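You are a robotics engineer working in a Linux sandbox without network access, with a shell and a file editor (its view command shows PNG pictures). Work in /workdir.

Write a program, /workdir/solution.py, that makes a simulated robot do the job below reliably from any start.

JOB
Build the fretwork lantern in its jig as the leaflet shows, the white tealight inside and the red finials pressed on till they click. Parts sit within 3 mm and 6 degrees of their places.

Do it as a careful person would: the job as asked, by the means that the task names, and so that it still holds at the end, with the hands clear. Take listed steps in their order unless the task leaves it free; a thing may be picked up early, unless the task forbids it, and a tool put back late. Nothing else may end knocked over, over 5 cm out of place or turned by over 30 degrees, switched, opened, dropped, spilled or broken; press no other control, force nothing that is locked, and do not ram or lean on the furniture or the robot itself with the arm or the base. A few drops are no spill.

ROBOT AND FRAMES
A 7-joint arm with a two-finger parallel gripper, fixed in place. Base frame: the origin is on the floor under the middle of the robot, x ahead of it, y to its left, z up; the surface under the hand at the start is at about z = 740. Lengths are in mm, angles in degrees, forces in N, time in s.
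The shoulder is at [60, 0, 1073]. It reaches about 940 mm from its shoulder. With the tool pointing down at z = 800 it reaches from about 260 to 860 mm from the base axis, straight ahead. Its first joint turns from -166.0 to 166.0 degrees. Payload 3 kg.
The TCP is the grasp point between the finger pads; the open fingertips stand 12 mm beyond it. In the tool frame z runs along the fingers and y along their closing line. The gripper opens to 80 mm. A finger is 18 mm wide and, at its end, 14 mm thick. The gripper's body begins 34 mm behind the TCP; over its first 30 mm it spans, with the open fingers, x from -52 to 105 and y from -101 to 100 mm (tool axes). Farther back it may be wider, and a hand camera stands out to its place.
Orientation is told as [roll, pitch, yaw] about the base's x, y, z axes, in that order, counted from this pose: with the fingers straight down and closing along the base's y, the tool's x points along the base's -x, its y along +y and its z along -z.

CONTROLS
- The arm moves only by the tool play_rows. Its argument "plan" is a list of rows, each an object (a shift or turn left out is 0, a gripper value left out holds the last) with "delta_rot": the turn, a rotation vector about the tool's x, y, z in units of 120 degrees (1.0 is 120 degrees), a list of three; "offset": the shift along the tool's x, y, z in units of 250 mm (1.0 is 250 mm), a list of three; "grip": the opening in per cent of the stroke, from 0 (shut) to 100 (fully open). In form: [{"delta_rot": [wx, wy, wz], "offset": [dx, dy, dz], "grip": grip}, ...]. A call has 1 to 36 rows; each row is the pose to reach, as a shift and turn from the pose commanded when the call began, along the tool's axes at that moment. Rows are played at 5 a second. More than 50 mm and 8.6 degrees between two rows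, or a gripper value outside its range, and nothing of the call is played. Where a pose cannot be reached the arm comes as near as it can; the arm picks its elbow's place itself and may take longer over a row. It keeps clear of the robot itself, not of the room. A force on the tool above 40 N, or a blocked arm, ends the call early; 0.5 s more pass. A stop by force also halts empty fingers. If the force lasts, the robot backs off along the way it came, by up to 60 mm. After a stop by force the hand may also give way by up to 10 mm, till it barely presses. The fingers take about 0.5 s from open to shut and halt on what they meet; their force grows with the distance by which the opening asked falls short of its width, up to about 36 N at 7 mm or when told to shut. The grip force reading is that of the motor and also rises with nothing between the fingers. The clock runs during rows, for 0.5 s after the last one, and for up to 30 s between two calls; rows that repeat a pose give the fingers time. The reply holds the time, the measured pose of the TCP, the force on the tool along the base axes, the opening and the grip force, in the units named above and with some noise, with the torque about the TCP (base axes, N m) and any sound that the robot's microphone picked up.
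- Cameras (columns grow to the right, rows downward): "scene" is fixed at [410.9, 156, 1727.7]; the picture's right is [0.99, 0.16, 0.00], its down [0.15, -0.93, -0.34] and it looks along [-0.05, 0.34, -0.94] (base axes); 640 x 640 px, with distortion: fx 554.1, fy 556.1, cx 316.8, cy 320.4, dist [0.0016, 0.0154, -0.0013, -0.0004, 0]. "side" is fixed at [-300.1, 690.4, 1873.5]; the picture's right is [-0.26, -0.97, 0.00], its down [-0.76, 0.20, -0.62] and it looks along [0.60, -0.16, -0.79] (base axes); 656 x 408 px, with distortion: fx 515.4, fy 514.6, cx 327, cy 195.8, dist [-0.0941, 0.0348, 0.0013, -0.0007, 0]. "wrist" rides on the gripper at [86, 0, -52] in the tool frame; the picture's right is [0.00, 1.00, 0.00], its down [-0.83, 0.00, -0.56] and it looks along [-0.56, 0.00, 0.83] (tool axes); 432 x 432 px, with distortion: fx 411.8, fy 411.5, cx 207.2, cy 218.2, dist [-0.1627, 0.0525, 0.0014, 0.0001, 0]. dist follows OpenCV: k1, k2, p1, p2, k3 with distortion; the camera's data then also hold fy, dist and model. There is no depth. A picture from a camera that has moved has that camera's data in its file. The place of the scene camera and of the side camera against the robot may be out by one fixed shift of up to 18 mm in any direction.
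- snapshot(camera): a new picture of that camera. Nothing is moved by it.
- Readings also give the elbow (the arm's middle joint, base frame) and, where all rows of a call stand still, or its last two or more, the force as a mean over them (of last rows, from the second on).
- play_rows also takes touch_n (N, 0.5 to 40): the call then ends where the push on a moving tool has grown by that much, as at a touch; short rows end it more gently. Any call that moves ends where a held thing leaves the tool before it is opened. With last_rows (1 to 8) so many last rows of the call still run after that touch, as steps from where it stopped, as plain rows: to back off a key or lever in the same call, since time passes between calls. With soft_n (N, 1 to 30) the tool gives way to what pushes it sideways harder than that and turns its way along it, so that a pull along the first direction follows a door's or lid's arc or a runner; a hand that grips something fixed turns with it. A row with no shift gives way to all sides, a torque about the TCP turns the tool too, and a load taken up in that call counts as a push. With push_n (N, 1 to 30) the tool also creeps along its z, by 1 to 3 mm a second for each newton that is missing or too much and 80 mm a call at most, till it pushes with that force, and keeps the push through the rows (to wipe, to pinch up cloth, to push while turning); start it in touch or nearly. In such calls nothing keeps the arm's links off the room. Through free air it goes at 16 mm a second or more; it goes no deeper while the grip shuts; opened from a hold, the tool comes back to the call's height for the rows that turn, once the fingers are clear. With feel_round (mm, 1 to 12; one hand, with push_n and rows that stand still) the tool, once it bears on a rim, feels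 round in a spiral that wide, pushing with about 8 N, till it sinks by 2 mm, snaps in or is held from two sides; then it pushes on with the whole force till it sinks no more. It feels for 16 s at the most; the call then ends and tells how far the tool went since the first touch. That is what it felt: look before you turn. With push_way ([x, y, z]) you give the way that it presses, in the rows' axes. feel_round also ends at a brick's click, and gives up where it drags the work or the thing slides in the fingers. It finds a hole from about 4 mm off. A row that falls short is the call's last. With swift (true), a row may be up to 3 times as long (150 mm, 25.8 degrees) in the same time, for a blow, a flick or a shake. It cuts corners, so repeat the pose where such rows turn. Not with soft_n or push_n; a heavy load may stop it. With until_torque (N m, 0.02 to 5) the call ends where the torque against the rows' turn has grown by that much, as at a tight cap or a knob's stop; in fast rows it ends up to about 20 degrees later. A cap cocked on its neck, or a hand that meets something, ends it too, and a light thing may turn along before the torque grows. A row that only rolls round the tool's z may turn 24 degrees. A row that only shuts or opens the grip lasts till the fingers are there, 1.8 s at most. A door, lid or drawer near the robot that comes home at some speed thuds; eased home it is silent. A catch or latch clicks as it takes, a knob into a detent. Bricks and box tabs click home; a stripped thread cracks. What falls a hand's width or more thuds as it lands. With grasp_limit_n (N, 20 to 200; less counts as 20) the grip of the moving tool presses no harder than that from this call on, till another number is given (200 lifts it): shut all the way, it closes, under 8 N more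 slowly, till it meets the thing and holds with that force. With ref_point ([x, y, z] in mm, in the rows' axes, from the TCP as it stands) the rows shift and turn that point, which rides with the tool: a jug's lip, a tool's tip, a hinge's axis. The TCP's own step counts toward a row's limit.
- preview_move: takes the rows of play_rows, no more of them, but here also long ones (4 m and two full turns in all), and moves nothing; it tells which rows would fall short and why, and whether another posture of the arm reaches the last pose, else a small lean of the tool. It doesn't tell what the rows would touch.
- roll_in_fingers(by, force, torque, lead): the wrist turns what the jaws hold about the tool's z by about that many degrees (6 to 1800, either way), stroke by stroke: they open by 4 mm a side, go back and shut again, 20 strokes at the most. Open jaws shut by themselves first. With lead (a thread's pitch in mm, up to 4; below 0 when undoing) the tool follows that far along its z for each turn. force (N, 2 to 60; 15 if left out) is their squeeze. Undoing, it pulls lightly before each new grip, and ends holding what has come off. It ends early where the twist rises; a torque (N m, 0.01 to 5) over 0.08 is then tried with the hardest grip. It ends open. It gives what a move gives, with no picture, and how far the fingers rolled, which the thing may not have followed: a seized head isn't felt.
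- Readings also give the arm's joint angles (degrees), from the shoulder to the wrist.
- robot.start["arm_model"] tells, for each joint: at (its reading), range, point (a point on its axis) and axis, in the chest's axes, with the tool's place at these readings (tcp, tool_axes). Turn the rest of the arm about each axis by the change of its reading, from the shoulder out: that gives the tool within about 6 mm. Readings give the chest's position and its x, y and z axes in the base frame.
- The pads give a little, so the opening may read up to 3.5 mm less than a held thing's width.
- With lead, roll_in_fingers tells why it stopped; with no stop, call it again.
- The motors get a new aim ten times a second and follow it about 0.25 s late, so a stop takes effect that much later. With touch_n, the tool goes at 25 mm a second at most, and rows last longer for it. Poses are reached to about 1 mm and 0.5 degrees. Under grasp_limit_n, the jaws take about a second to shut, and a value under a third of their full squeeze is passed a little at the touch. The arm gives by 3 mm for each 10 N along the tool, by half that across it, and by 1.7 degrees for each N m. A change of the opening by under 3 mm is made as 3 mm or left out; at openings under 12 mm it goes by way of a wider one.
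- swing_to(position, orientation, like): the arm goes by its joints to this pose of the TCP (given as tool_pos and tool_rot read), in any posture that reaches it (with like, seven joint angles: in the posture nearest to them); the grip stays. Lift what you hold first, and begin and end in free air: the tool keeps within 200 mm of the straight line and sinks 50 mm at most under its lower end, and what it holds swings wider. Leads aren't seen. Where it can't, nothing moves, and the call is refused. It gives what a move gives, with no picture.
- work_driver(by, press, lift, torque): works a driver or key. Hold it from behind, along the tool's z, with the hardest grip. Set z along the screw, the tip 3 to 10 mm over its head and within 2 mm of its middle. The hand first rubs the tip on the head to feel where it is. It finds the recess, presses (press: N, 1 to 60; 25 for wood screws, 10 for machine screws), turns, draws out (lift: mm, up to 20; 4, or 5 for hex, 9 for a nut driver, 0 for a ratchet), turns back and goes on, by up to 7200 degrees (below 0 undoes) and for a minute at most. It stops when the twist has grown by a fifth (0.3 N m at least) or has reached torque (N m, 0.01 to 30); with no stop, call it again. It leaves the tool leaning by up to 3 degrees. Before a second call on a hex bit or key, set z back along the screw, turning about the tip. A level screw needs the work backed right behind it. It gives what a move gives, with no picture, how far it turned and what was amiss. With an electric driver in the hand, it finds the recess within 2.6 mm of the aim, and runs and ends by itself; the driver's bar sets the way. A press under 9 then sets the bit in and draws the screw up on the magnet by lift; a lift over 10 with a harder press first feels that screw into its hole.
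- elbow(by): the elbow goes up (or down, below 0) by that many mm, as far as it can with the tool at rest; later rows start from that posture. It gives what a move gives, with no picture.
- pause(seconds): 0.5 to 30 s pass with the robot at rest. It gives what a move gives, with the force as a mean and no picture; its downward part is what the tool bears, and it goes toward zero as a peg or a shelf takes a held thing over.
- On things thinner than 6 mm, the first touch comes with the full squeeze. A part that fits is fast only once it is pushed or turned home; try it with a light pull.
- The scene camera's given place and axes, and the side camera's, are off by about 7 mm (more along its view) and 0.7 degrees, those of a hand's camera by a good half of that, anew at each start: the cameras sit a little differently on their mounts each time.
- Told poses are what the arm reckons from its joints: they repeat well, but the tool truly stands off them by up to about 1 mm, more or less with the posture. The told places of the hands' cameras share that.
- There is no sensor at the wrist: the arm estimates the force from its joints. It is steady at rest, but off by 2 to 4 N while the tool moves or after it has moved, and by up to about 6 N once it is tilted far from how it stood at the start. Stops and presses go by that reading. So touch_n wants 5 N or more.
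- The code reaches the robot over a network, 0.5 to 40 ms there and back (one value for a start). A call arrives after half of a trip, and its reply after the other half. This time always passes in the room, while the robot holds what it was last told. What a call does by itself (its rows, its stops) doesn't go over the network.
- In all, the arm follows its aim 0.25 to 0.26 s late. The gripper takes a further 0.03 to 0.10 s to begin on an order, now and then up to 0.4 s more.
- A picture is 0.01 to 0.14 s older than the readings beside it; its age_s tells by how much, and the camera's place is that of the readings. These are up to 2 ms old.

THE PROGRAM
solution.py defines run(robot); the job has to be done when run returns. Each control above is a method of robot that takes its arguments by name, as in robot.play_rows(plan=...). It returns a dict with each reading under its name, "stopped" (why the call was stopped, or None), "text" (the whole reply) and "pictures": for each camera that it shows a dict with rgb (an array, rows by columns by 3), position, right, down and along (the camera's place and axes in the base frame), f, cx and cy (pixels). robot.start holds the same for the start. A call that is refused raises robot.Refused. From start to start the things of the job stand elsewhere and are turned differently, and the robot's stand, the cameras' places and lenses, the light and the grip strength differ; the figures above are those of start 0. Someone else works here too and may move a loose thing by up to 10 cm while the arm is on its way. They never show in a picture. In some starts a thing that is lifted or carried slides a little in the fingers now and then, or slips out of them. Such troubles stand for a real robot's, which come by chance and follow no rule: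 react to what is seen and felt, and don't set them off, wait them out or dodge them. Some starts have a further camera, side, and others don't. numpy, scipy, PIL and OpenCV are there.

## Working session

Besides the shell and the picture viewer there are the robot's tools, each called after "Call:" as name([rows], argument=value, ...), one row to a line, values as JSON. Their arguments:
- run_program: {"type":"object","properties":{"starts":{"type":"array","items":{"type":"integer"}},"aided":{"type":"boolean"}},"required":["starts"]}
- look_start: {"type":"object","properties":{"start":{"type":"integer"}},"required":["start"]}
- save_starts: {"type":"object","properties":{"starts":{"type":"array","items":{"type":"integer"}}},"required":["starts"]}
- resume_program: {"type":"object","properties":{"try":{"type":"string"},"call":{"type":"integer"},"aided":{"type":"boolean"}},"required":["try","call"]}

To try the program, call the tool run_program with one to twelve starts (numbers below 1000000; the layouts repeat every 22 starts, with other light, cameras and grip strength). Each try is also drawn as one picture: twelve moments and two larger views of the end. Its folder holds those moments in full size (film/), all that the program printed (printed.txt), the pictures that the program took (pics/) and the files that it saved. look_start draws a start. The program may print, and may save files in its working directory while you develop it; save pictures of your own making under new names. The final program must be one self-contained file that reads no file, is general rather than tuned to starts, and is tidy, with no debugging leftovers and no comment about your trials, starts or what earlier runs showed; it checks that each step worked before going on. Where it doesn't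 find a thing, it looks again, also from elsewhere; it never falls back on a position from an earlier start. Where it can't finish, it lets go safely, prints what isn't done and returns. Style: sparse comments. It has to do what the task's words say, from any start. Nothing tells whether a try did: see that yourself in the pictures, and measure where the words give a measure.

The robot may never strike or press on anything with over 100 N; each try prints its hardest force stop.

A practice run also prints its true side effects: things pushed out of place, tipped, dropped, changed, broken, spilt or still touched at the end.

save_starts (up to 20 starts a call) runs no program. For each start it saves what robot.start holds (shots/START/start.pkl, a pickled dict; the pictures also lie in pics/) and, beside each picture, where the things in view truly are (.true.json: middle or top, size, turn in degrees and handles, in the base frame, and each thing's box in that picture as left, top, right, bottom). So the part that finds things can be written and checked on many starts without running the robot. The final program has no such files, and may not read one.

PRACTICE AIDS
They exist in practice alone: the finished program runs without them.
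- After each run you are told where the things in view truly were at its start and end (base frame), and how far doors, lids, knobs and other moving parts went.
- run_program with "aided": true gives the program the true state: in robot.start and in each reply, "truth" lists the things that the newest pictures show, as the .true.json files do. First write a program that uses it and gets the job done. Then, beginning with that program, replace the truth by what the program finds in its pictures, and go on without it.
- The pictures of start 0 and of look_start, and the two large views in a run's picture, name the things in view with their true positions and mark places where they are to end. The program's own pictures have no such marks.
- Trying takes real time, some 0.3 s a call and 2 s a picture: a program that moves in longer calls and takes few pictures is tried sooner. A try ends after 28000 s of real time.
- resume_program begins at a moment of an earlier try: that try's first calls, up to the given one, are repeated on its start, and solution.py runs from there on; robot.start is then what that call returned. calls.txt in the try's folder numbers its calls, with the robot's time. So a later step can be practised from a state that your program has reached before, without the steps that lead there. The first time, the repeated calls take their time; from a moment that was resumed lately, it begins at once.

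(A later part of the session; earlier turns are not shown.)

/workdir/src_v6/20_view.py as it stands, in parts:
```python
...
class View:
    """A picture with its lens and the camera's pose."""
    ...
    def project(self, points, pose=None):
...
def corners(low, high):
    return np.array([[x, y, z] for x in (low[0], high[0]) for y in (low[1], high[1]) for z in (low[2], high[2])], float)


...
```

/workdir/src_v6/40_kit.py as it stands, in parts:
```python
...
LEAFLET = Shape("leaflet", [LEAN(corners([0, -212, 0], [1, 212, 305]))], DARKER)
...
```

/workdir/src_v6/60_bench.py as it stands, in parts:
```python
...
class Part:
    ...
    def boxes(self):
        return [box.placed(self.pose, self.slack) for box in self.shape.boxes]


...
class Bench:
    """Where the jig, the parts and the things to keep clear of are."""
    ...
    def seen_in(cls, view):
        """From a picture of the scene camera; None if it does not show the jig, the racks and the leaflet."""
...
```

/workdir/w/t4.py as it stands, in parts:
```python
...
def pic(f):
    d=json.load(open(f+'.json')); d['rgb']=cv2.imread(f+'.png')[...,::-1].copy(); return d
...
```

```bash
cd /workdir && cat src/85_mend.py src/90_job.py; cat dev/debug.py
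```

```text
# ---------------------------------------------------------------- putting things right

def pushes(part, table, left):
    """Ways to push a part along, about so far left of its middle: the tool behind it, the direction, and a cost."""
    points, flattest = part.pose(np.vstack(part.shape.pieces)), min(part.pose.R.T, key=lambda axis: abs(axis[2]))
    for bearing in heading(flattest) + np.arange(0, 360, 30 if part.shape in (TEALIGHT, FINIAL) else 90):
        way = Rz(bearing) @ X
        along = (points - part.middle) @ way
        floor = max(points[along < along.min() + 20, 2].min(), table) + 1.2
        for off, yaw, pitch in itertools.product((0, 8, -8), range(0, 360, 30), (0, 20, 35, -20)):
            behind = part.middle + (along.min() - 21) * way + (left + off) * np.cross(Z, way)
            if not pitch or yaw % 180 == 90 or part.shape is not PANEL:
                yield over(behind, bearing + yaw, pitch, floor), way, 0.3 * abs(pitch) + 15 * (yaw % 90 > 0) + abs(off)


def arc(wall, yaw, length, angles):
    """The tool's poses in which the edge of a fingertip turns a panel up about its foot at the wall."""
    return [wall @ Pose([14 + length * np.cos(a) + 2.5 * np.sin(a), 0, 12 + length * np.sin(a) + 1.2 * np.cos(a)], tool(yaw))
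            for a in np.radians(angles)]


class Mender(Handler):
    """Finds parts that have got away, and brings them to where they can be taken the right way."""

    def survey(self, side=1, tidy=True):
        self.stand_aside(side)
        view = self.arm.overview()
        self.bench.survey(view, tidy)
        return view

    def look_for(self, shape, near, overview):
        """Looks from all sides for a part that the bench does not know. Gives it, or None."""
        bench, pose = self.bench, None
        views, spot = [bench.weigh(overview, shape)], vec(*near[:2], bench.table + 40)
        for distance, yaws in ((390, (0, 120, 240)), (290, (45, 135, 225, 315)), (240, (0, 90, 180, 270))):
            for yaw in yaws:
                view = self.view_of(spot, distance, (5, 20, -10), (yaw, yaw - 25, yaw + 25))
                views += [bench.weigh(view, shape)] if view else []
            share, pose = track_down(views, shape, bench.site, [pose] if pose else [])
            note("looked for", None, shape.name, share, pose and bench.site.inv()(pose(shape.middle)), pose and (bench.site.R.T @ pose.R)[:, 2])
            if share > 0.55 and len(views) > 4 and np.linalg.norm(pose(shape.middle) - spot) < 60:
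                poses = alike(shape, right_way_up(views, pose) if shape is PANEL else pose)
                return Part(shape, min(poses, key=lambda pose: pose.R[2, 0]), 1.0, astray=True)
            if share > 0.25:
                spot = pose(shape.middle)

    def find_again(self, part, near):
        bench, overview = self.bench, self.survey(tidy=False)
        bench.parts = [other for other in bench.parts if other is not part]
        found = part.shape in bench.missing() and self.look_for(part.shape, near, overview)
        if found:
            bench.parts.append(part if part.same_as(found) else found)

    def recover(self):
        """Frees the hand and finds afresh the part that it was busy with."""
        self.let_go()
        if self.busy:
            near = self.arm.pose.p
            self.arm.move(self.arm.pose.at_height(max(near[2], self.bench.table + 200)))
            self.find_again(self.busy, near)
            self.busy = None

    def read_grooves(self, post):
        """Turns the post's pose so that its grooves face +x and +y."""
        view = self.view_of(post.pose([0, 0, POST_HEIGHT]), 160, (34, 20))
        if not view:
            raise Mishap("a post's grooves cannot be seen")
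        post.pose = locate(view, PEG, [post.pose], post.pose + POST_HEIGHT * Z, 4, (5, 5, 0.01, 0.01, 0.01, 0.01))[1]
        spots = [[(Rz(yaw) @ vec(x, y, POST_HEIGHT)) for x in (7, 8.5) for y in ys] for ys in ((-2, 0, 2), (6, 7, 8)) for yaw in (0, 90, 180, 270)]
        rgb = np.log(view.sample(view.project(post.pose(spots))) + 4)
        odd = np.abs((rgb[:4] - np.median(rgb[4:], axis=(0, 1))) @ np.array([[3, -3, 0], [0.3, 0.3, 0]]).T).sum(2).mean(1)
        note("grooves", post, odd)
        post.pose = post.pose @ Pose(R=Rz(90 * (odd + np.roll(odd, -1)).argmax()))

    def ways_to_take(self, part):
        return any_grasps(part, self.bench.table) if part.astray else loose_grasps(part) if part.shape is FINIAL else grasps(part)

    def lay_aside(self, part):
        """Moves a part to a free spot where it can be taken the right way. False if there is no way."""
        bench, shape = self.bench, part.shape
        obstacles, rest = bench.obstacles(part) + [LANTERN.placed(bench.base)], Pose() if part.built else AT_REST[shape]
        poses = [bench.site @ Pose([x, y, 0], Rz(yaw)) @ rest
                 for x in (-140, -175, -210, -245) for y in range(-240, 241, 40) for yaw in range(0, 360, 45)]
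        wanted = [box.placed(other.pose, 90) for other in bench.parts if other.astray and other is not part for box in other.shape.boxes]
        room = clearance(carried(shape.boxes, *as_arrays(poses)), obstacles + wanted)
        laid = [Part(shape, pose, 0) for pose, gap in zip(poses, room) if gap > 28]
        if not laid:
            return False
        cost = self.judge([grasps(option)[0].pose for option in laid], 45, obstacles)[1]
        cost += 0.02 * np.array([np.linalg.norm(option.middle - part.middle) for option in laid])
        plan = self.pick(part, self.ways_to_take, [laid[i].pose for i in np.argsort(cost)[:16] if np.isfinite(cost[i])])
        if plan:
            self.set_down(*plan, 25)
            part.astray, self.busy = part.astray and shape not in LOOSE, None
        return bool(plan)

    def put_in_rack(self, part):
        """Stands a post or a panel in a free place of its rack. False if there is no way."""
        bench = self.bench
        places, depth = (POST_PLACES, TENON) if part.shape is POST else (PANEL_PLACES, SLOT_DEPTH)
        poses = [pose for place in places for pose in alike(part.shape, bench.site @ place)]
        room = clearance(carried(part.shape.boxes, *as_arrays(poses)), [box for other in bench.parts if other is not part for box in other.boxes()])
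        if self.put_in(part, self.ways_to_take, [pose for pose, gap in zip(poses, room) if gap > 5], depth) is None:
            return False
        if part.shape is POST:
            self.read_grooves(part)
        part.astray, self.busy = False, None
        return True

    def push(self, part, start, q, shift):
        """Comes down beside the part with shut fingers and pushes it. False if it met something on the way."""
        arm, self.busy = self.arm, part
        self.tried.append(start)
        arm.grip(0)
        self.travel(start + 65 * Z, q)
        if not arm.move(start, step=5, touch_n=7):
            raise Mishap(f"the fingers met something beside the {part.shape.name}")
        arm.settle(start)
        note("push", part, self.bench.site.inv()(start.p), self.bench.site.R.T @ shift, np.round(arm.reply["tool_rot"]))
        return arm.move(start + shift, step=3, touch_n=7)

    def shove(self, part, badness, left=0, blind=0):
        """Pushes a part to where its place is least bad; for the blind stretch it may meet things. False if no push helps."""
        obstacles, steps = self.bench.obstacles(part), np.arange(0, 181, 20)
        starts, ways, cost = zip(*pushes(part, self.bench.table, left))
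        shifts = (np.array(ways)[:, None] * steps[:, None]).reshape(-1, 3)
        q, tight = self.judge([start + step * way for start, way in zip(starts, ways) for step in steps], 0, obstacles)
        q, tight = q.reshape(len(starts), -1, 7), tight.reshape(len(starts), -1)
        moved = carried(part.shape.boxes, part.pose.p + shifts + 3 * Z, np.tile(part.pose.R, (len(shifts), 1, 1)))
        tight[(clearance(moved, obstacles).reshape(tight.shape) < -2) & (steps > blind)] = np.inf
        tight[:, 1:][np.abs(np.diff(q, axis=1)).max(2) > 30] = np.inf
        tight[clearance(carried(BODY, *as_arrays(starts)), part.boxes()) < 12] = np.inf
        gain = (badness(part.middle[None]) - badness(part.middle + shifts)).reshape(tight.shape)
        cost = np.maximum.accumulate(tight, 1) + np.vstack(np.add(cost, self.staleness(starts)))
        worth = np.where(gain > 8, gain - 0.05 * steps - 0.5 * cost, -np.inf)
        i, k = np.unravel_index(worth.argmax(), worth.shape)
        if np.isinf(worth[i, k]):
            return False
        self.push(part, starts[i], q[i, 0], (steps[k] + 8) * ways[i])
        self.arm.move(self.arm.pose + -5 * ways[i])
        self.recover()
        return True

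    def make_room(self, part):
        """Pushes a part away from other things, within easy reach. False if no push helps."""
        obstacles = self.bench.obstacles(part)
        return self.shove(part, lambda points: (np.abs(np.hypot(*points.T[:2]) - 560) - 130).clip(0) - distances(points, obstacles).clip(0, 120))

    def jog(self, part):
        """Gives a part that is stuck a short push, whichever way the hand can get at it."""
        return self.shove(part, lambda points: np.abs(np.linalg.norm(points - part.middle, axis=1) - 20), blind=20)

    def side_to_raise(self, part, wall):
        """The hand's turn and posture in which it can raise a panel at that wall, or None."""
        for yaw in (90, 270):
            q, cost = self.judge(arc(wall, yaw, 170, [0]) + arc(wall, yaw, 85, range(0, 91, 10)), 0, self.bench.obstacles(part))
            if np.isfinite(cost).all() and np.abs(np.diff(q[:, 6])).max() < 90:
                return yaw, q[0]

    def raise_panel(self, part):
        """Works a panel that lies flat toward the end of a rack, and there turns it up on edge. False if there is no way."""
        site, zones, skew = self.bench.site, [], wrap(part.pose.yaw - self.bench.site.yaw, 90)
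        for wall, half in RACK_ENDS:
            ahead, aside, height = (site @ wall).inv()(part.middle)
            here = site @ wall @ Pose([0, aside, 0])
            side = 0 < ahead < 122 and abs(aside) < half - 6 and height < 6 and abs(skew) < 22 and self.side_to_raise(part, here)
            if side:
                return self.turn_up(part, here, *side, square=abs(skew) < 12)
            if self.side_to_raise(part, site @ wall):
                zones.append(Box([70, 20 - half, 0], [105, half - 20, 200], site @ wall))

        def off_zone(points):
            return distances(points, zones) + 2 * distances(points, [LANE.placed(site)])

        def unturned(points):
            return 2 * np.abs(np.linalg.norm(points - part.middle, axis=1) - 1.3 * abs(skew)) + 0.3 * off_zone(points)

        return bool(zones) and (abs(skew) >= 22 and self.shove(part, unturned, 27 * np.sign(skew)) or self.shove(part, off_zone))

    def turn_up(self, part, wall, yaw, q, square):
        """Pushes a flat panel against the wall; if it lay square to that, goes on to stand it up there."""
        arm = self.arm
        start, end = (arc(wall, yaw, length, [0])[0] for length in (wall.inv()(part.pose(PANEL.pieces[0]))[:, 0].max() + 8, 80))
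        self.push(part, start, q, end.p - start.p)
        length = wall.inv()(arm.pose.p)[0] - 14
        note("at wall", part, length, wrap(part.pose.yaw - wall.yaw, 90))
        if square and length < 103:
            arm.move(*arc(wall, yaw, length - 1.3, np.arange(2.5, 91, 2.5)), rest=2)
            arm.move(arm.aim + 6 * Z, step=1)
        else:
            arm.move(arm.pose + 5 * wall.R[:, 0])
        self.recover()
        return True

    def put_right(self, part):
        """Brings a part nearer to a pose from which it can be built in. False if there is no way."""
        if self.lay_aside(part) if part.shape in LOOSE else self.put_in_rack(part) or self.lay_aside(part) and self.put_in_rack(part):
            return True
        return self.raise_panel(part) if part.shape is PANEL else self.make_room(part)


# ---------------------------------------------------------------- the job

def turns(offset, yaws):
    return [Pose(offset, Rz(yaw)) for yaw in yaws]


# The parts in the leaflet's order, each with the poses on the base in which it may end, and how deep it enters.
PLAN = [(TEALIGHT, turns(RECESS * Z, range(0, 360, 30)), BASE_TOP - RECESS),
        *((POST, turns(Rz(yaw) @ vec(-SPAN, -SPAN, BASE_TOP), [yaw]), TENON) for yaw in (90, 0, 180, 270)),
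        *((PANEL, turns(Rz(yaw) @ vec(SPAN, 0, BASE_TOP), (yaw + 90, yaw - 90)), POST_HEIGHT) for yaw in (-90, 0, 180, 90)),
        (ROOF, turns((BASE_TOP + POST_HEIGHT) * Z, (0, 90, 180, 270)), PEG_TOP - POST_HEIGHT),
        *((FINIAL, turns([i * SPAN, j * SPAN, BASE_TOP + POST_HEIGHT + ROOF_THICK], range(0, 360, 15)), 12) for i, j in CORNERS)]


class Builder(Mender):
    """Works through the plan."""

    def __init__(self, robot):
        super().__init__(robot)
        self.hopeless = []

    @property
    def progress(self):
        return sum(part.built for part in self.bench.parts) if self.bench else 0

    def begin(self):
        for side in (1, -1):
            self.stand_aside(side)
            view = self.arm.overview()
            self.bench = Bench.seen_in(view)
            if self.bench:
                break
        else:
            raise Mishap("the jig is not to be seen")
        self.bench.stock()
        self.bench.survey(view)
        self.calibrate()
        self.bench.stock()
        for post in self.bench.waiting(POST):
            self.read_grooves(post)
        self.survey()

    def find(self, shape):
        """The loose parts of that kind. If none is known, it looks again, and then from close by."""
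        bench = self.bench
        for side in (1, -1):
            if not bench.waiting(shape):
                self.survey(side, tidy=False)
        for x, y in ((0, 0), (60, 220), (0, 440), (-220, 330), (-220, 110), (-220, -110), (-220, -330), (0, -440), (60, -220), (240, -330)):
            if not bench.waiting(shape) and shape in LOOSE:
                view = self.view_of(bench.site([x, y, 0]), 380)
                if view:
                    bench.search(view)
        for y in (0, 250):
            if not bench.waiting(shape):
                bench.parts += filter(None, [self.look_for(shape, bench.site([0, y, 0]), self.survey(tidy=False))])
        if not bench.waiting(shape):
            raise Trouble(f"a {shape.name} is nowhere to be seen")
        return bench.waiting(shape)[::1 if shape in LOOSE else -1]

    def take_down(self, part):
        """Takes the lantern apart again until a part beside it can be moved. False if there is no point in that."""
        bench = self.bench
        if self.progress < 2 or bench.count(FINIAL) or part in self.hopeless or np.linalg.norm(part.middle - bench.base.p) > 250:
            return False
        note("take down", part, self.progress)
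        for shape, places, _ in PLAN[1:self.progress][::-1]:
            last = min(bench.parts, key=lambda other: np.linalg.norm(other.middle - bench.base(places[0](shape.middle))))
            if not (shape is not ROOF and self.put_in_rack(last) or shape is not POST and self.lay_aside(last)):
                break
            if self.put_right(part):
                return True
        self.hopeless.append(part)
        return True

    def shut_in(self, effort):
        """The finials that could not be taken with that effort once the lantern stands."""
        later = self.bench.fixtures() + self.bench.others + [LANTERN.placed(self.bench.base)]
        return [part for part in self.bench.waiting(FINIAL) if not any(cost < effort for cost, *_ in self.rank(loose_grasps(part), later))]

    def free_finials(self):
        for part in self.shut_in(25):
            note("shut in", part, self.bench.site.inv()(part.middle))
            self.lay_aside(part)
        for _ in range(4):
            if not any(self.put_right(part) or self.take_down(part) for part in self.shut_in(np.inf)):
                break

    def build_next(self):
        """Builds in the part that is due; first it sees to those gone astray, and makes room where none can be taken."""
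        moved = []
        for _ in range(24):
            shape, places, depth = PLAN[self.progress]
            parts = self.find(shape)
            if any(self.put_right(part) for part in self.bench.parts if part.astray):
                continue
            if any(self.build_in(part, [self.bench.base @ place for place in places], depth) for part in parts if not part.astray):
                return
            near = [other for kind in LOOSE[::-1] for other in self.bench.waiting(kind)
                    if other not in moved and any(np.linalg.norm(other.middle - part.middle) < 130 for part in parts)]
            moved.append(next(filter(self.lay_aside, near), None) or next(filter(self.make_room, near), None))
            if not moved[-1] and not any(self.take_down(part) or self.jog(part) for part in parts if part.astray):
                self.find_again(parts[0], parts[0].middle)
                raise Mishap(f"no {shape.name} can be taken")
        raise Trouble(f"no {shape.name} can be brought to where it can be taken")

    def advance(self):
        """Builds in one more part. Each stage begins with a look at the whole table."""
        if self.progress == len(PLAN):
            return
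        if self.progress and not self.bench.count(FINIAL):
            if not self.bench.count(PLAN[self.progress][0]):
                self.survey(tidy=not self.bench.missing())
            self.free_finials()
        self.build_next()

    def persist(self, step):
        """Does the step; after a mishap it frees the hand, looks afresh and takes it up again."""
        for attempt in range(12):
            try:
                if attempt:
                    self.recover()
                return step()
            except (Mishap, self.arm.robot.Refused) as mishap:
                note("MISHAP", None, str(mishap))
                note("look", self.held)
                last = mishap
        raise Trouble(last)

    def build(self):
        self.persist(self.begin)
        for _ in range(4 * len(PLAN)):
            self.persist(self.advance)
        if self.progress < len(PLAN):
            raise Trouble("the work does not get on")


def run(robot):
    builder = Builder(robot)
    try:
        builder.build()
    except Exception as trouble:
        note("trace")
        print(f"Stopped: {trouble}. Not built in: {', '.join(shape.name for shape, *_ in PLAN[builder.progress:])}.")
    for finish in (builder.let_go, builder.stand_aside):
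            finish()


# ---- dev only
import pickle, time, traceback, sys, resource
np.set_printoptions(suppress=True, precision=2, linewidth=220)
LOG = []; B = [None]; T0 = time.time(); OUT = open('notes.txt', 'w')
def say(*a):
    print(*a, file=OUT, flush=True)
def _truth(part, near):
    t = [x for x in (LAST[0] or []) if part.shape.name in x['name']]
    return min(t, key=lambda x: np.linalg.norm(np.array(x['centre']) - near), default=None)
LAST = [None]
def rel(a, b):
    d = a.inv() @ b
    return np.r_[d.p, turn_of(d.R)]
def note(what, part=None, *a):
    b = B[0]; arm = b.arm
    if what == 'trace': return say(traceback.format_exc())
    if what == 'look':
        arm.look(); t = _truth(part, arm.pose.p) if part else None
        if t: say(f"{arm.reply['clock']:6.1f} #{len(LOG)-1} look {part.shape.name} w {arm.width}", arm.pose.inv()(t['centre']).round(1), t['tilt'])
        return
    s = f"{arm.reply['clock']:6.1f} #{len(LOG)-1} {what} {part.shape.name if part else ''}"
    if LOG: LOG[-1].setdefault('notes', []).append((what, part.shape.name if part else None, [(x.p, x.R) if isinstance(x, Pose) else x for x in a if not isinstance(x, Grasp)], (part.pose.p, part.pose.R) if part else None))
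    if what == 'spot':
        t = _truth(part, a[1](part.shape.middle))
        say(s, f'{a[0]:.2f}', 'moved', a[1].p - part.pose.p, np.round(part.pose.gap(a[1])[1], 1), 'site', b.bench.site.inv()(a[1].p), ('true', np.array(t['centre']) - a[1](part.shape.middle)) if t else '')
    elif what == 'hold':
        if a[0]: say(s, 'SLID', a[0])
    elif what == 'check':
        say(s, f'{a[0]:.2f}', a[2])
    elif what == 'grip':
        say(s, a[0], 'F', arm.reply['grasp_force'], arm.force, 'err', rel(a[1].pose, arm.pose), 'rot', np.round(arm.reply['tool_rot']), 'q', arm.q.round())
    else:
        say(s, *a, 'z', round(arm.pose.p[2], 1), 'F', arm.force, 'STOP' if arm.stopped else '')
_look, _over, _read = Arm.look, Arm.overview, Arm.read
def look(self):
    rep = self.robot.snapshot(camera='wrist'); LAST[0] = rep.get('truth')
    class R: snapshot = staticmethod(lambda camera: rep)
    robot, self.robot = self.robot, R
    try: v = _look(self)
    finally: self.robot = robot
    b = B[0]
    LOG.append(dict(pic=rep['pictures']['wrist'], truth=rep.get('truth'), cam=(v.pose.p, v.pose.R), hand=(v.hand.p, v.hand.R), told=(v.told.p, v.told.R), joints=v.joints, width=self.width, hidden=v.hidden.copy(),
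                    held=b.held.shape.name if b.held else None, hold=(b.hold.p, b.hold.R) if b.held else None, clock=self.reply['clock']))
    return v
def overview(self, camera='scene'):
    rep = self.robot.snapshot(camera=camera); LAST[0] = rep.get('truth')
    LOG.append(dict(pic=rep['pictures'][camera], truth=rep.get('truth'), scene=True, clock=self.reply['clock']))
    return View(rep['pictures'][camera])
KEYS = {'heard', 'mean force', "joints allow a turn about the tool's z of", 'stopped', 'text', 'clock', 'tool_pos', 'tool_rot', 'contact_force', 'wrist_torque', 'width', 'grasp_force', 'joint angles', 'elbow', 'chest position', 'chest axes', 'pictures', 'arm_model', 'truth', 'taken', 'stops so far'}
def read(self, reply):
    _read(self, reply)
    extra = {k: v for k, v in reply.items() if k not in KEYS and not k.startswith('stopped in')}
    if extra or reply.get('heard') or (self.stopped and 'as much as was asked' not in str(self.stopped)): say(f"{reply['clock']:6.1f}    >>", str(self.stopped)[:90], extra, reply.get('heard'), 'z', round(self.pose.p[2], 1), 'F', self.force, 'w', self.width)
Arm.look, Arm.overview, Arm.read = look, overview, read
_init, _cal = Mover.__init__, Mover.calibrate
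def init(self, robot):
    B[0] = self; _init(self, robot)
def calibrate(self):
    _cal(self); say('mount', rel(MOUNT, self.arm.mount), 'je', self.arm.joint_error, 'site', self.bench.site.p, round(self.bench.site.yaw, 2), 'base', rel(self.bench.site, self.bench.base))
Mover.__init__, Mover.calibrate = init, calibrate
_run = run
def run(robot):
    try: _run(robot)
    except Exception: say(traceback.format_exc()); print(traceback.format_exc()[-600:])
    b = B[0]
    print('clock', b.arm.reply['clock'], 'real', round(time.time() - T0), 'MB', resource.getrusage(0).ru_maxrss // 1000)
    pickle.dump(dict(log=LOG, site=(b.bench.site.p, b.bench.site.R) if b.bench else None, base=(b.bench.base.p, b.bench.base.R) if b.bench else None), open('log.pkl', 'wb'))
_look_for = Builder.look_for
def look_for(self, shape, near, overview):
    n0 = len(LOG)
    for t in LAST[0] or []:
        if shape.name in t['name'] and all(np.linalg.norm(p.middle - t['centre']) > 8 for p in self.bench.parts): say('   true', t['name'], self.bench.site.inv()(t['centre']).round(), t['tilt'], round(wrap(t['yaw'] - self.bench.site.yaw)))
    b = self.bench
    LOG[-1].setdefault('hunts', []).append(dict(shape=shape.name, near=near, first=n0, eye=(b.eye.p, b.eye.R), leaflet=(b.leaflet.p, b.leaflet.R), others=[(o.pose.p, o.pose.R, o.half) for o in b.others],
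        parts=[(p.shape.name, p.pose.p, p.pose.R, p.slack, p.built) for p in b.parts]))
    h = LOG[-1]['hunts'][-1]
    found = _look_for(self, shape, near, overview); pose = found and found.pose
    h['last'] = len(LOG)
    if pose:
        t = _truth(Part(shape, pose, 0), pose(shape.middle))
        if t: say('   FOUND err', np.array(t['centre']) - pose(shape.middle), 'tilt', t['tilt'], round(np.degrees(np.arccos(pose.R[2, 2])), 1))
    return found
Builder.look_for = look_for
```

```bash
cd /workdir && cat w/t4.py w/t7.py w/t8.py w/t9.py w/sub.py w/dry.py; ls; ls runs 2>/dev/null | tail
```

```text
from dry import *
import dry, json
def pic(f):
    d=json.load(open(f+'.json')); d['rgb']=cv2.imread(f+'.png')[...,::-1].copy(); return d
def from_run(run,name,site,layout):
    st=pickle.load(open(f'/workdir/shots/{layout}/start.pkl','rb'))
    v=View(pic(f'/workdir/runs/{run}/pics/{name}')); b=Bench.seen_in(v); b.site=b.base=site; b.stock(); b.survey(v)
    r=Rb(); r.start=st; m=Dry(r); m.arm=FakeArm(st); m.bench=b; return m
def case85():
    m=from_run('033_start85','006_scene',Pose([478,534,740],Rz(45)),19); b=m.bench
    fin=min(b.waiting(FINIAL),key=lambda p:np.linalg.norm(p.middle[:2]-(488,699)))
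    other=min(b.waiting(FINIAL),key=lambda p:np.linalg.norm(p.middle[:2]-(587,577))); other.pose=b.site@Pose([-175,40,0])@LYING
    return m,b,fin
if __name__=='__main__':
  for nposts in (0,1,2,4):
    m,b,fin=case85()
    b.parts=[p for p in b.parts if p.shape is not TEALIGHT]
    for k,post in zip((1,0,2,3)[:nposts],b.waiting(POST)[::-1]):
        i,j=CORNERS[k]; post.pose=b.base@Pose([i*SPAN,j*SPAN,BASE_TOP]); post.built=True
    for yaw in (-15,75,165,255):
        fin.pose=Pose([558,639,740],Rz(yaw))@LYING
        EV.clear(); r=m.rank(loose_grasps(fin),b.obstacles(fin))
        old=fin.pose
        ok=m.make_room(fin); fin.pose=old
        print(nposts,yaw,b.site.inv()(fin.middle).round(),'leaf',b.leaflet.p.round(),round(b.leaflet.yaw),[round(c) for c,*_ in r[:3]],ok,EV)
from t4 import *
run='035_start98'; site=Pose([665,-60,740],Rz(0))
m=from_run(run,sorted(glob.glob(f'runs/{run}/pics/0*_scene.png'))[1].split('/')[-1][:-4],site,10); b=m.bench
posts,panels=b.waiting(POST),b.waiting(PANEL)
for p,(sh,pl,_) in zip(posts+panels[2:],PLAN[1:]): p.pose=site@pl[0]; p.built=True
target=panels[1]; b.parts=[p for p in b.parts if p is not target and p.shape is not TEALIGHT]
RK=Shape('r',[x.corners() for x in RACKS],OFF_WOOD)
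def load():
    V=[View(pic(f'runs/{run}/pics/351_scene'),site@b.eye)]
    for n in (354,357,360,364,367,370,373):
        v=View(pic(f'runs/{run}/pics/{n}_wrist')); v.hand=v.pose@MOUNT.inv(); v.cover(v.hand(corners([-11,-35,-30],[11,35,11])))
        sh,P=refine([v],RK,site,site@Pose([0,240,0]),(5,5,3,.4,.4,.4),(8,5,3,2)); v.pose=site@P.inv()@v.pose; V.append(v)
    return [b.weigh(v,PANEL) for v in V]
V=load()
if __name__=='__main__':
  for k in (4,8):
    share,pose=track_down(V[:k],PANEL,site,[]); print(k,round(share,2),site.inv()(pose(PANEL.middle)).round(),pose.R[:,2].round(2),'| true',site.inv()(target.middle).round(),'support true/found',support(V[:k],PANEL,site,*as_arrays([target.pose,pose])).round(), 'guess',round(track_down(V[:k],PANEL,site,[target.pose])[0],2))
from t4 import *
site=Pose([665,-10,740],Rz(0))
def why(m,part,G=None):
    G=G or loose_grasps(part); obs=m.bench.obstacles(part)
    p,R=as_arrays([g.pose for g in G]); T=table_top(m.bench.table)
    tips=clearance(fingers(p,R,[g.opening for g in G]),obs); body=clearance(carried(BODY,p,R),obs); bt=clearance(carried(BODY,p,R),[T])
    q,spare=m.arm.chain.inverse([g.pose for g in G]); wr=clearance(links(m.arm.chain,q),obs+[T])
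    mg=np.min([tips-0.8,body-2.5,bt-2.5,spare-4,wr-5],0); print('  feasible',(mg>0).sum())
    for i in np.argsort(-mg)[:4]: print('  ',m.bench.site.inv()(p[i]).round(),(m.bench.site.R.T@R[i])[:,2].round(2),(m.bench.site.R.T@R[i])[:,1].round(2),'cost',round(G[i].cost),'tips',tips[i].round(1),'body',body[i].round(1),bt[i].round(1),'spare',spare[i].round(),'wr',wr[i].round())
if __name__=='__main__':
  for run in ('035_start102','033_start80','034_start14'):
    f=sorted(glob.glob(f'runs/{run}/pics/0*_scene.png'))[1].split('/')[-1][:-4]
    m=from_run(run,f,site,14); b=m.bench
    fin=min(b.waiting(FINIAL),key=lambda p:np.linalg.norm(p.middle[:2]-(891,-135)))
    print(run,'leaflet',b.leaflet.p.round(1),round(b.leaflet.yaw,1),'finial',site.inv()(fin.middle).round(1),round(heading(fin.pose.R[:,2])),[(site.inv()(o.pose.p).round()[:2],o.half.round()[:2]) for o in b.others])
    why(m,fin); EV.clear(); print('  ',m.lay_aside(fin) or m.make_room(fin),EV)
from t8 import *
ims=[]
for run in ('035_start102','033_start80'):
    fs=sorted(glob.glob(f'runs/{run}/pics/*_scene.png'))[1:]
    m=from_run(run,fs[0].split('/')[-1][:-4],site,14); b=m.bench
    for f in fs[:3]:
        v=View(pic(f[:-4]),site@b.eye); v.cover((site@b.leaflet)(LEAFLET.boxes[0].corners(6))); c=colours(v)
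        for spot,sides in patches(v,c['red'],750):
            if np.linalg.norm(spot.p[:2]-(891,-135))<30:
                sp=spot.at_height(740); sh,P=locate(v,FINIAL,resting(FINIAL,sp),sp,5,ON_TABLE); print(run,f[-13:],sides.round(),round(sh,2),P(FINIAL.middle).round())
        u=v.project([891,-135,750]).astype(int); cr=lambda a:cv2.resize(np.ascontiguousarray(a[u[1]-20:u[1]+20,u[0]-20:u[0]+20]),(200,200),interpolation=cv2.INTER_NEAREST)
    im=v.rgb.copy(); im[v.hidden>0]//=2; im[c['red']]=(255,0,255); ims+=[cr(v.rgb),cr(im)]
cv2.imwrite('w/m.png',np.hstack(ims)[...,::-1])
fin=min(b.waiting(FINIAL),key=lambda p:np.linalg.norm(p.middle[:2]-(891,-135)))
axis=heading(fin.pose.R[:,2]); G=[]
for yaw in range(0,360,5):
    for pitch in (34,39,44,48):
        for roll,rise in ((0,0),(0,3.5),(7,0),(-7,0)):
            G.append(Grasp(over(fin.pose([0,0,10]),axis+yaw,pitch,fin.middle[2]-8.5+rise,roll,28),24,3,pitch))
why(m,fin,G)
def sub(f,a,b):
    f='/workdir/src/'+f if '/' not in f else f
    s=open(f).read(); assert s.count(a)==1,(f,s.count(a),a); open(f,'w').write(s.replace(a,b))
def between(f,a,b,new):
    f='/workdir/src/'+f if '/' not in f else f
    s=open(f).read(); i=s.index(a); j=s.index(b,i) if b else len(s); open(f,'w').write(s[:i]+new+s[j:])
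from env import *
from sites import site_of
from lay import truth
import time
EV=[]
class Rb:
    class Refused(Exception): pass
class FakeArm(Arm):
    robot=Rb
    def __init__(s,st):
        s.chain=Chain(st); s.q=np.array(st['joint angles']); p,R=s.chain.forward(s.q)[:2]; s.pose=s.aim=Pose(p[0],R[0]); s.width=80; s.stopped=None; s.reply={'heard':'snap','tool_rot':0}; s.expect=None
    def move(s,*path,grip=None,**o):
        for g in path:
            q,sp=s.chain.inverse([g],s.q)
            if np.linalg.norm(s.chain.forward(q)[0][0]-g.p)>1.5: EV.append('UNREACH')
            s.q=q[0]; s.pose=s.aim=g
        if grip is not None: s.width=grip
        return True
    def settle(s,*a): pass
    def swing(s,like): s.q=like; p,R=s.chain.forward(like)[:2]; s.pose=s.aim=Pose(p[0],R[0]); return True
    def grip(s,o,limit=0): s.width=max(o,s.expect) if o==0 and s.expect else o; return s.width
    def look(s): return None
class Dry(Builder):
    def survey(s,side=1,tidy=True): s.stand_aside(side)
    def spot(s,part,view): part.slack=0.5
    def check_hold(s): pass
    def in_place(s,part): return True
    def read_grooves(s,p): p.pose=p.pose@Pose(R=Rz(90*np.random.randint(4)))
    def choose(s,part,*a):
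        r=Builder.choose(s,part,*a)
        if r: s.arm.expect=r[0].width; s.last=r[0]
        return r
    def lower(s,goal,depth,tip): s.arm.move(goal); return 0
    def lay_aside(s,part):
        xy=s.bench.site.inv()(part.middle); r=Builder.lay_aside(s,part)
        n=sum(p.built for p in s.bench.parts)
        EV.append(f"[{n}{part.shape.name[:2]}({xy[0]:.0f},{xy[1]:.0f})"+(f" c{s.last.cost:.0f}]" if r else " NO]")); return r
    def push(s,part,start,q,shift):
        s.arm.expect=None; Builder.push(s,part,start,q,shift); b=s.bench; n=np.linalg.norm(shift)
        if abs(n%20-8)<1e-3:
            EV.append(f"push{b.site.inv()(part.middle).round()[:2]}by{(b.site.R.T@shift).round()[:2]}"); part.pose=part.pose+(shift-8*unit(shift))
            if part.shape is PANEL:
                flat=Pose([*part.middle[:2],b.table+2],Rz(heading(part.pose.R[:,2]))@turn(90*Y)@Rz(90))@Pose(-PANEL.middle)
                if clearance(carried(PANEL.boxes,*as_arrays([flat])),b.obstacles(part))[0]>0: part.pose=flat
        else:
            way=unit(shift); foot=(start.p+shift+94*way)*vec(1,1,0)+b.table*Z
            yaw=heading(way)+90*np.round((heading(part.pose.R[:,2])-heading(way))/90); R=Rz(yaw)@turn(90*Y)@Rz(90)
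            L=99.5 if abs(R[:,2]@way)>0.5 else 85; skew=abs(wrap(part.pose.yaw-yaw,90))
            s.arm.pose=s.arm.aim=start+shift-0 if 0 else Pose(start.p+shift-(L-80)*way,start.R)
            part.pose=Pose(foot-way*L/2+2*Z,R)@Pose(-PANEL.middle); s.up=(part,foot,way,L); EV.append(f'wall{b.site.inv()(foot).round()[:2]}skew{skew:.0f}')
    def recover(s):
        if getattr(s,'up',None) and s.arm.pose.p[2]>s.bench.table+60:
            part,foot,way,L=s.up; R=turn(90*np.cross(Z,way))@part.pose.R
            part.pose=min(alike(PANEL,Pose(foot-3*way+L/2*Z,R)@Pose(-PANEL.middle)),key=lambda p:p.R[2,0]); EV.append(f'RAISED{R[2,2]:.0f}')
        s.up=None; s.let_go(); s.busy=None
    def find_again(s,*a): pass
    def take_down(s,part):
        n=s.progress; r=Builder.take_down(s,part); EV.append(f'DOWN{n}>{s.progress}{"x" if part in s.hopeless else ""}' if r else 'nodown'); return r
    def find(s,shape): return s.bench.waiting(shape)[::1 if shape in LOOSE else -1]
    def press(s,part,f): s.arm.expect=None; Builder.press(s,part,f); return 0
    def build_in(s,part,*a):
        r=Builder.build_in(s,part,*a)
        if not r and part.shape is not FINIAL: EV.append('NOWAY '+part.shape.name)
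        return r
_C={}
def layout(s):
    f=f'/workdir/w/cache/lay{s}.pkl'
    if os.path.exists(f): return pickle.load(open(f,'rb'))
    st=pickle.load(open(f'/workdir/shots/{s}/start.pkl','rb')); T=site_of(s)
    run=sorted(glob.glob(f'/workdir/runs/*_start{s}/log.pkl')); b=None
    for r in run[::-1]:
        try: D=pickle.load(open(r,'rb'))
        except Exception: continue
        if not isinstance(D,dict): continue
        sc=[l for l in D['log'] if l.get('scene')]
        if sc and sc[0]['clock']<30:
            v=View(sc[0]['pic']); b=Bench.seen_in(v); break
    if b is None: v=View(st['pictures']['scene']); b=Bench.seen_in(v)
    b.site=b.base=T; b.stock(); b.survey(v)
    out=dict(leaflet=(b.leaflet.p,b.leaflet.R),parts=[(p.shape.name,p.pose.p,p.pose.R) for p in b.parts[8:]],others=[(o.pose.p,o.pose.R,o.half) for o in b.others])
    os.makedirs('/workdir/w/cache',exist_ok=True); pickle.dump(out,open(f,'wb')); return out
SH={s.name:s for s in (TEALIGHT,POST,PANEL,ROOF,FINIAL)}
def make(s,cls=Dry):
    st=pickle.load(open(f'/workdir/shots/{s}/start.pkl','rb')); L=layout(s); T=site_of(s)
    b=Bench(T,Pose(),Pose(*L['leaflet'])); b.stock()
    b.parts+=[Part(SH[n],Pose(p,R),3.0) for n,p,R in L['parts']]
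    b.others=[Box(-h,h,Pose(p,R)) for p,R,h in L['others']]
    r=Rb(); r.start=st; m=cls(r); m.arm=FakeArm(st); m.bench=b; return m
def go(m,upto=5):
    EV.clear()
    try:
        for _ in range(50):
            if m.progress<(0,1,5,9,10,14)[upto]: m.advance()
    except Trouble as e: EV.append('TROUBLE '+str(e))
if __name__=='__main__':
  for s in eval(sys.argv[1]):
    m=make(s); t0=time.time(); n=len(m.bench.parts); go(m)
    print(s,n,len(m.bench.others),sum(p.built for p in m.bench.parts),' '.join(EV),round(time.time()-t0),flush=True)
dev
final_v1.py
final_v2.py
final_v3.py
mk
pics
runs
shots
solution.py
src
src_v1
src_v2
src_v3
src_v4
src_v5
src_v6
start0
w
035_start102
035_start107
035_start92
035_start93
035_start94
035_start95
035_start96
035_start97
035_start98
035_start99
```

```bash
cd /workdir && cat > w/t10.py <<'E'
from t4 import *
ims=[]
for run in ('035_start102','035_start98','035_start95','035_start107'):
    f=sorted(glob.glob(f'runs/{run}/pics/*_scene.png'))[1]
    v=View(pic(f[:-4])); b=Bench.seen_in(v)
    im=np.ascontiguousarray(v.rgb.copy())
    for g,c in ((0,(255,0,0)),(6,(0,255,0))):
        hull=cv2.convexHull(np.rint(v.project((b.site@b.leaflet)(LEAFLET.boxes[0].corners(g)))).astype(np.int32)); cv2.polylines(im,[hull],True,c,1)
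    hull=cv2.convexHull(np.rint(v.project((b.site@b.leaflet)(LEAFLET.pieces[0]))).astype(np.int32)); cv2.polylines(im,[hull],True,(0,0,255),1)
    ims.append(im); print(run,b.leaflet.p.round(1),round(b.leaflet.yaw,1))
cv2.imwrite('w/m.png',np.vstack([np.hstack(ims[:2]),np.hstack(ims[2:])])[...,::-1])
E
python3 w/t10.py
```

```text
035_start102 [166.1 134.1  -0. ] -1.8
035_start98 [183.5 -19.3   0. ] -0.8
035_start95 [178.   -1.3  -0. ] 0.0
035_start107 [184.2  33.    0. ] 0.6
```

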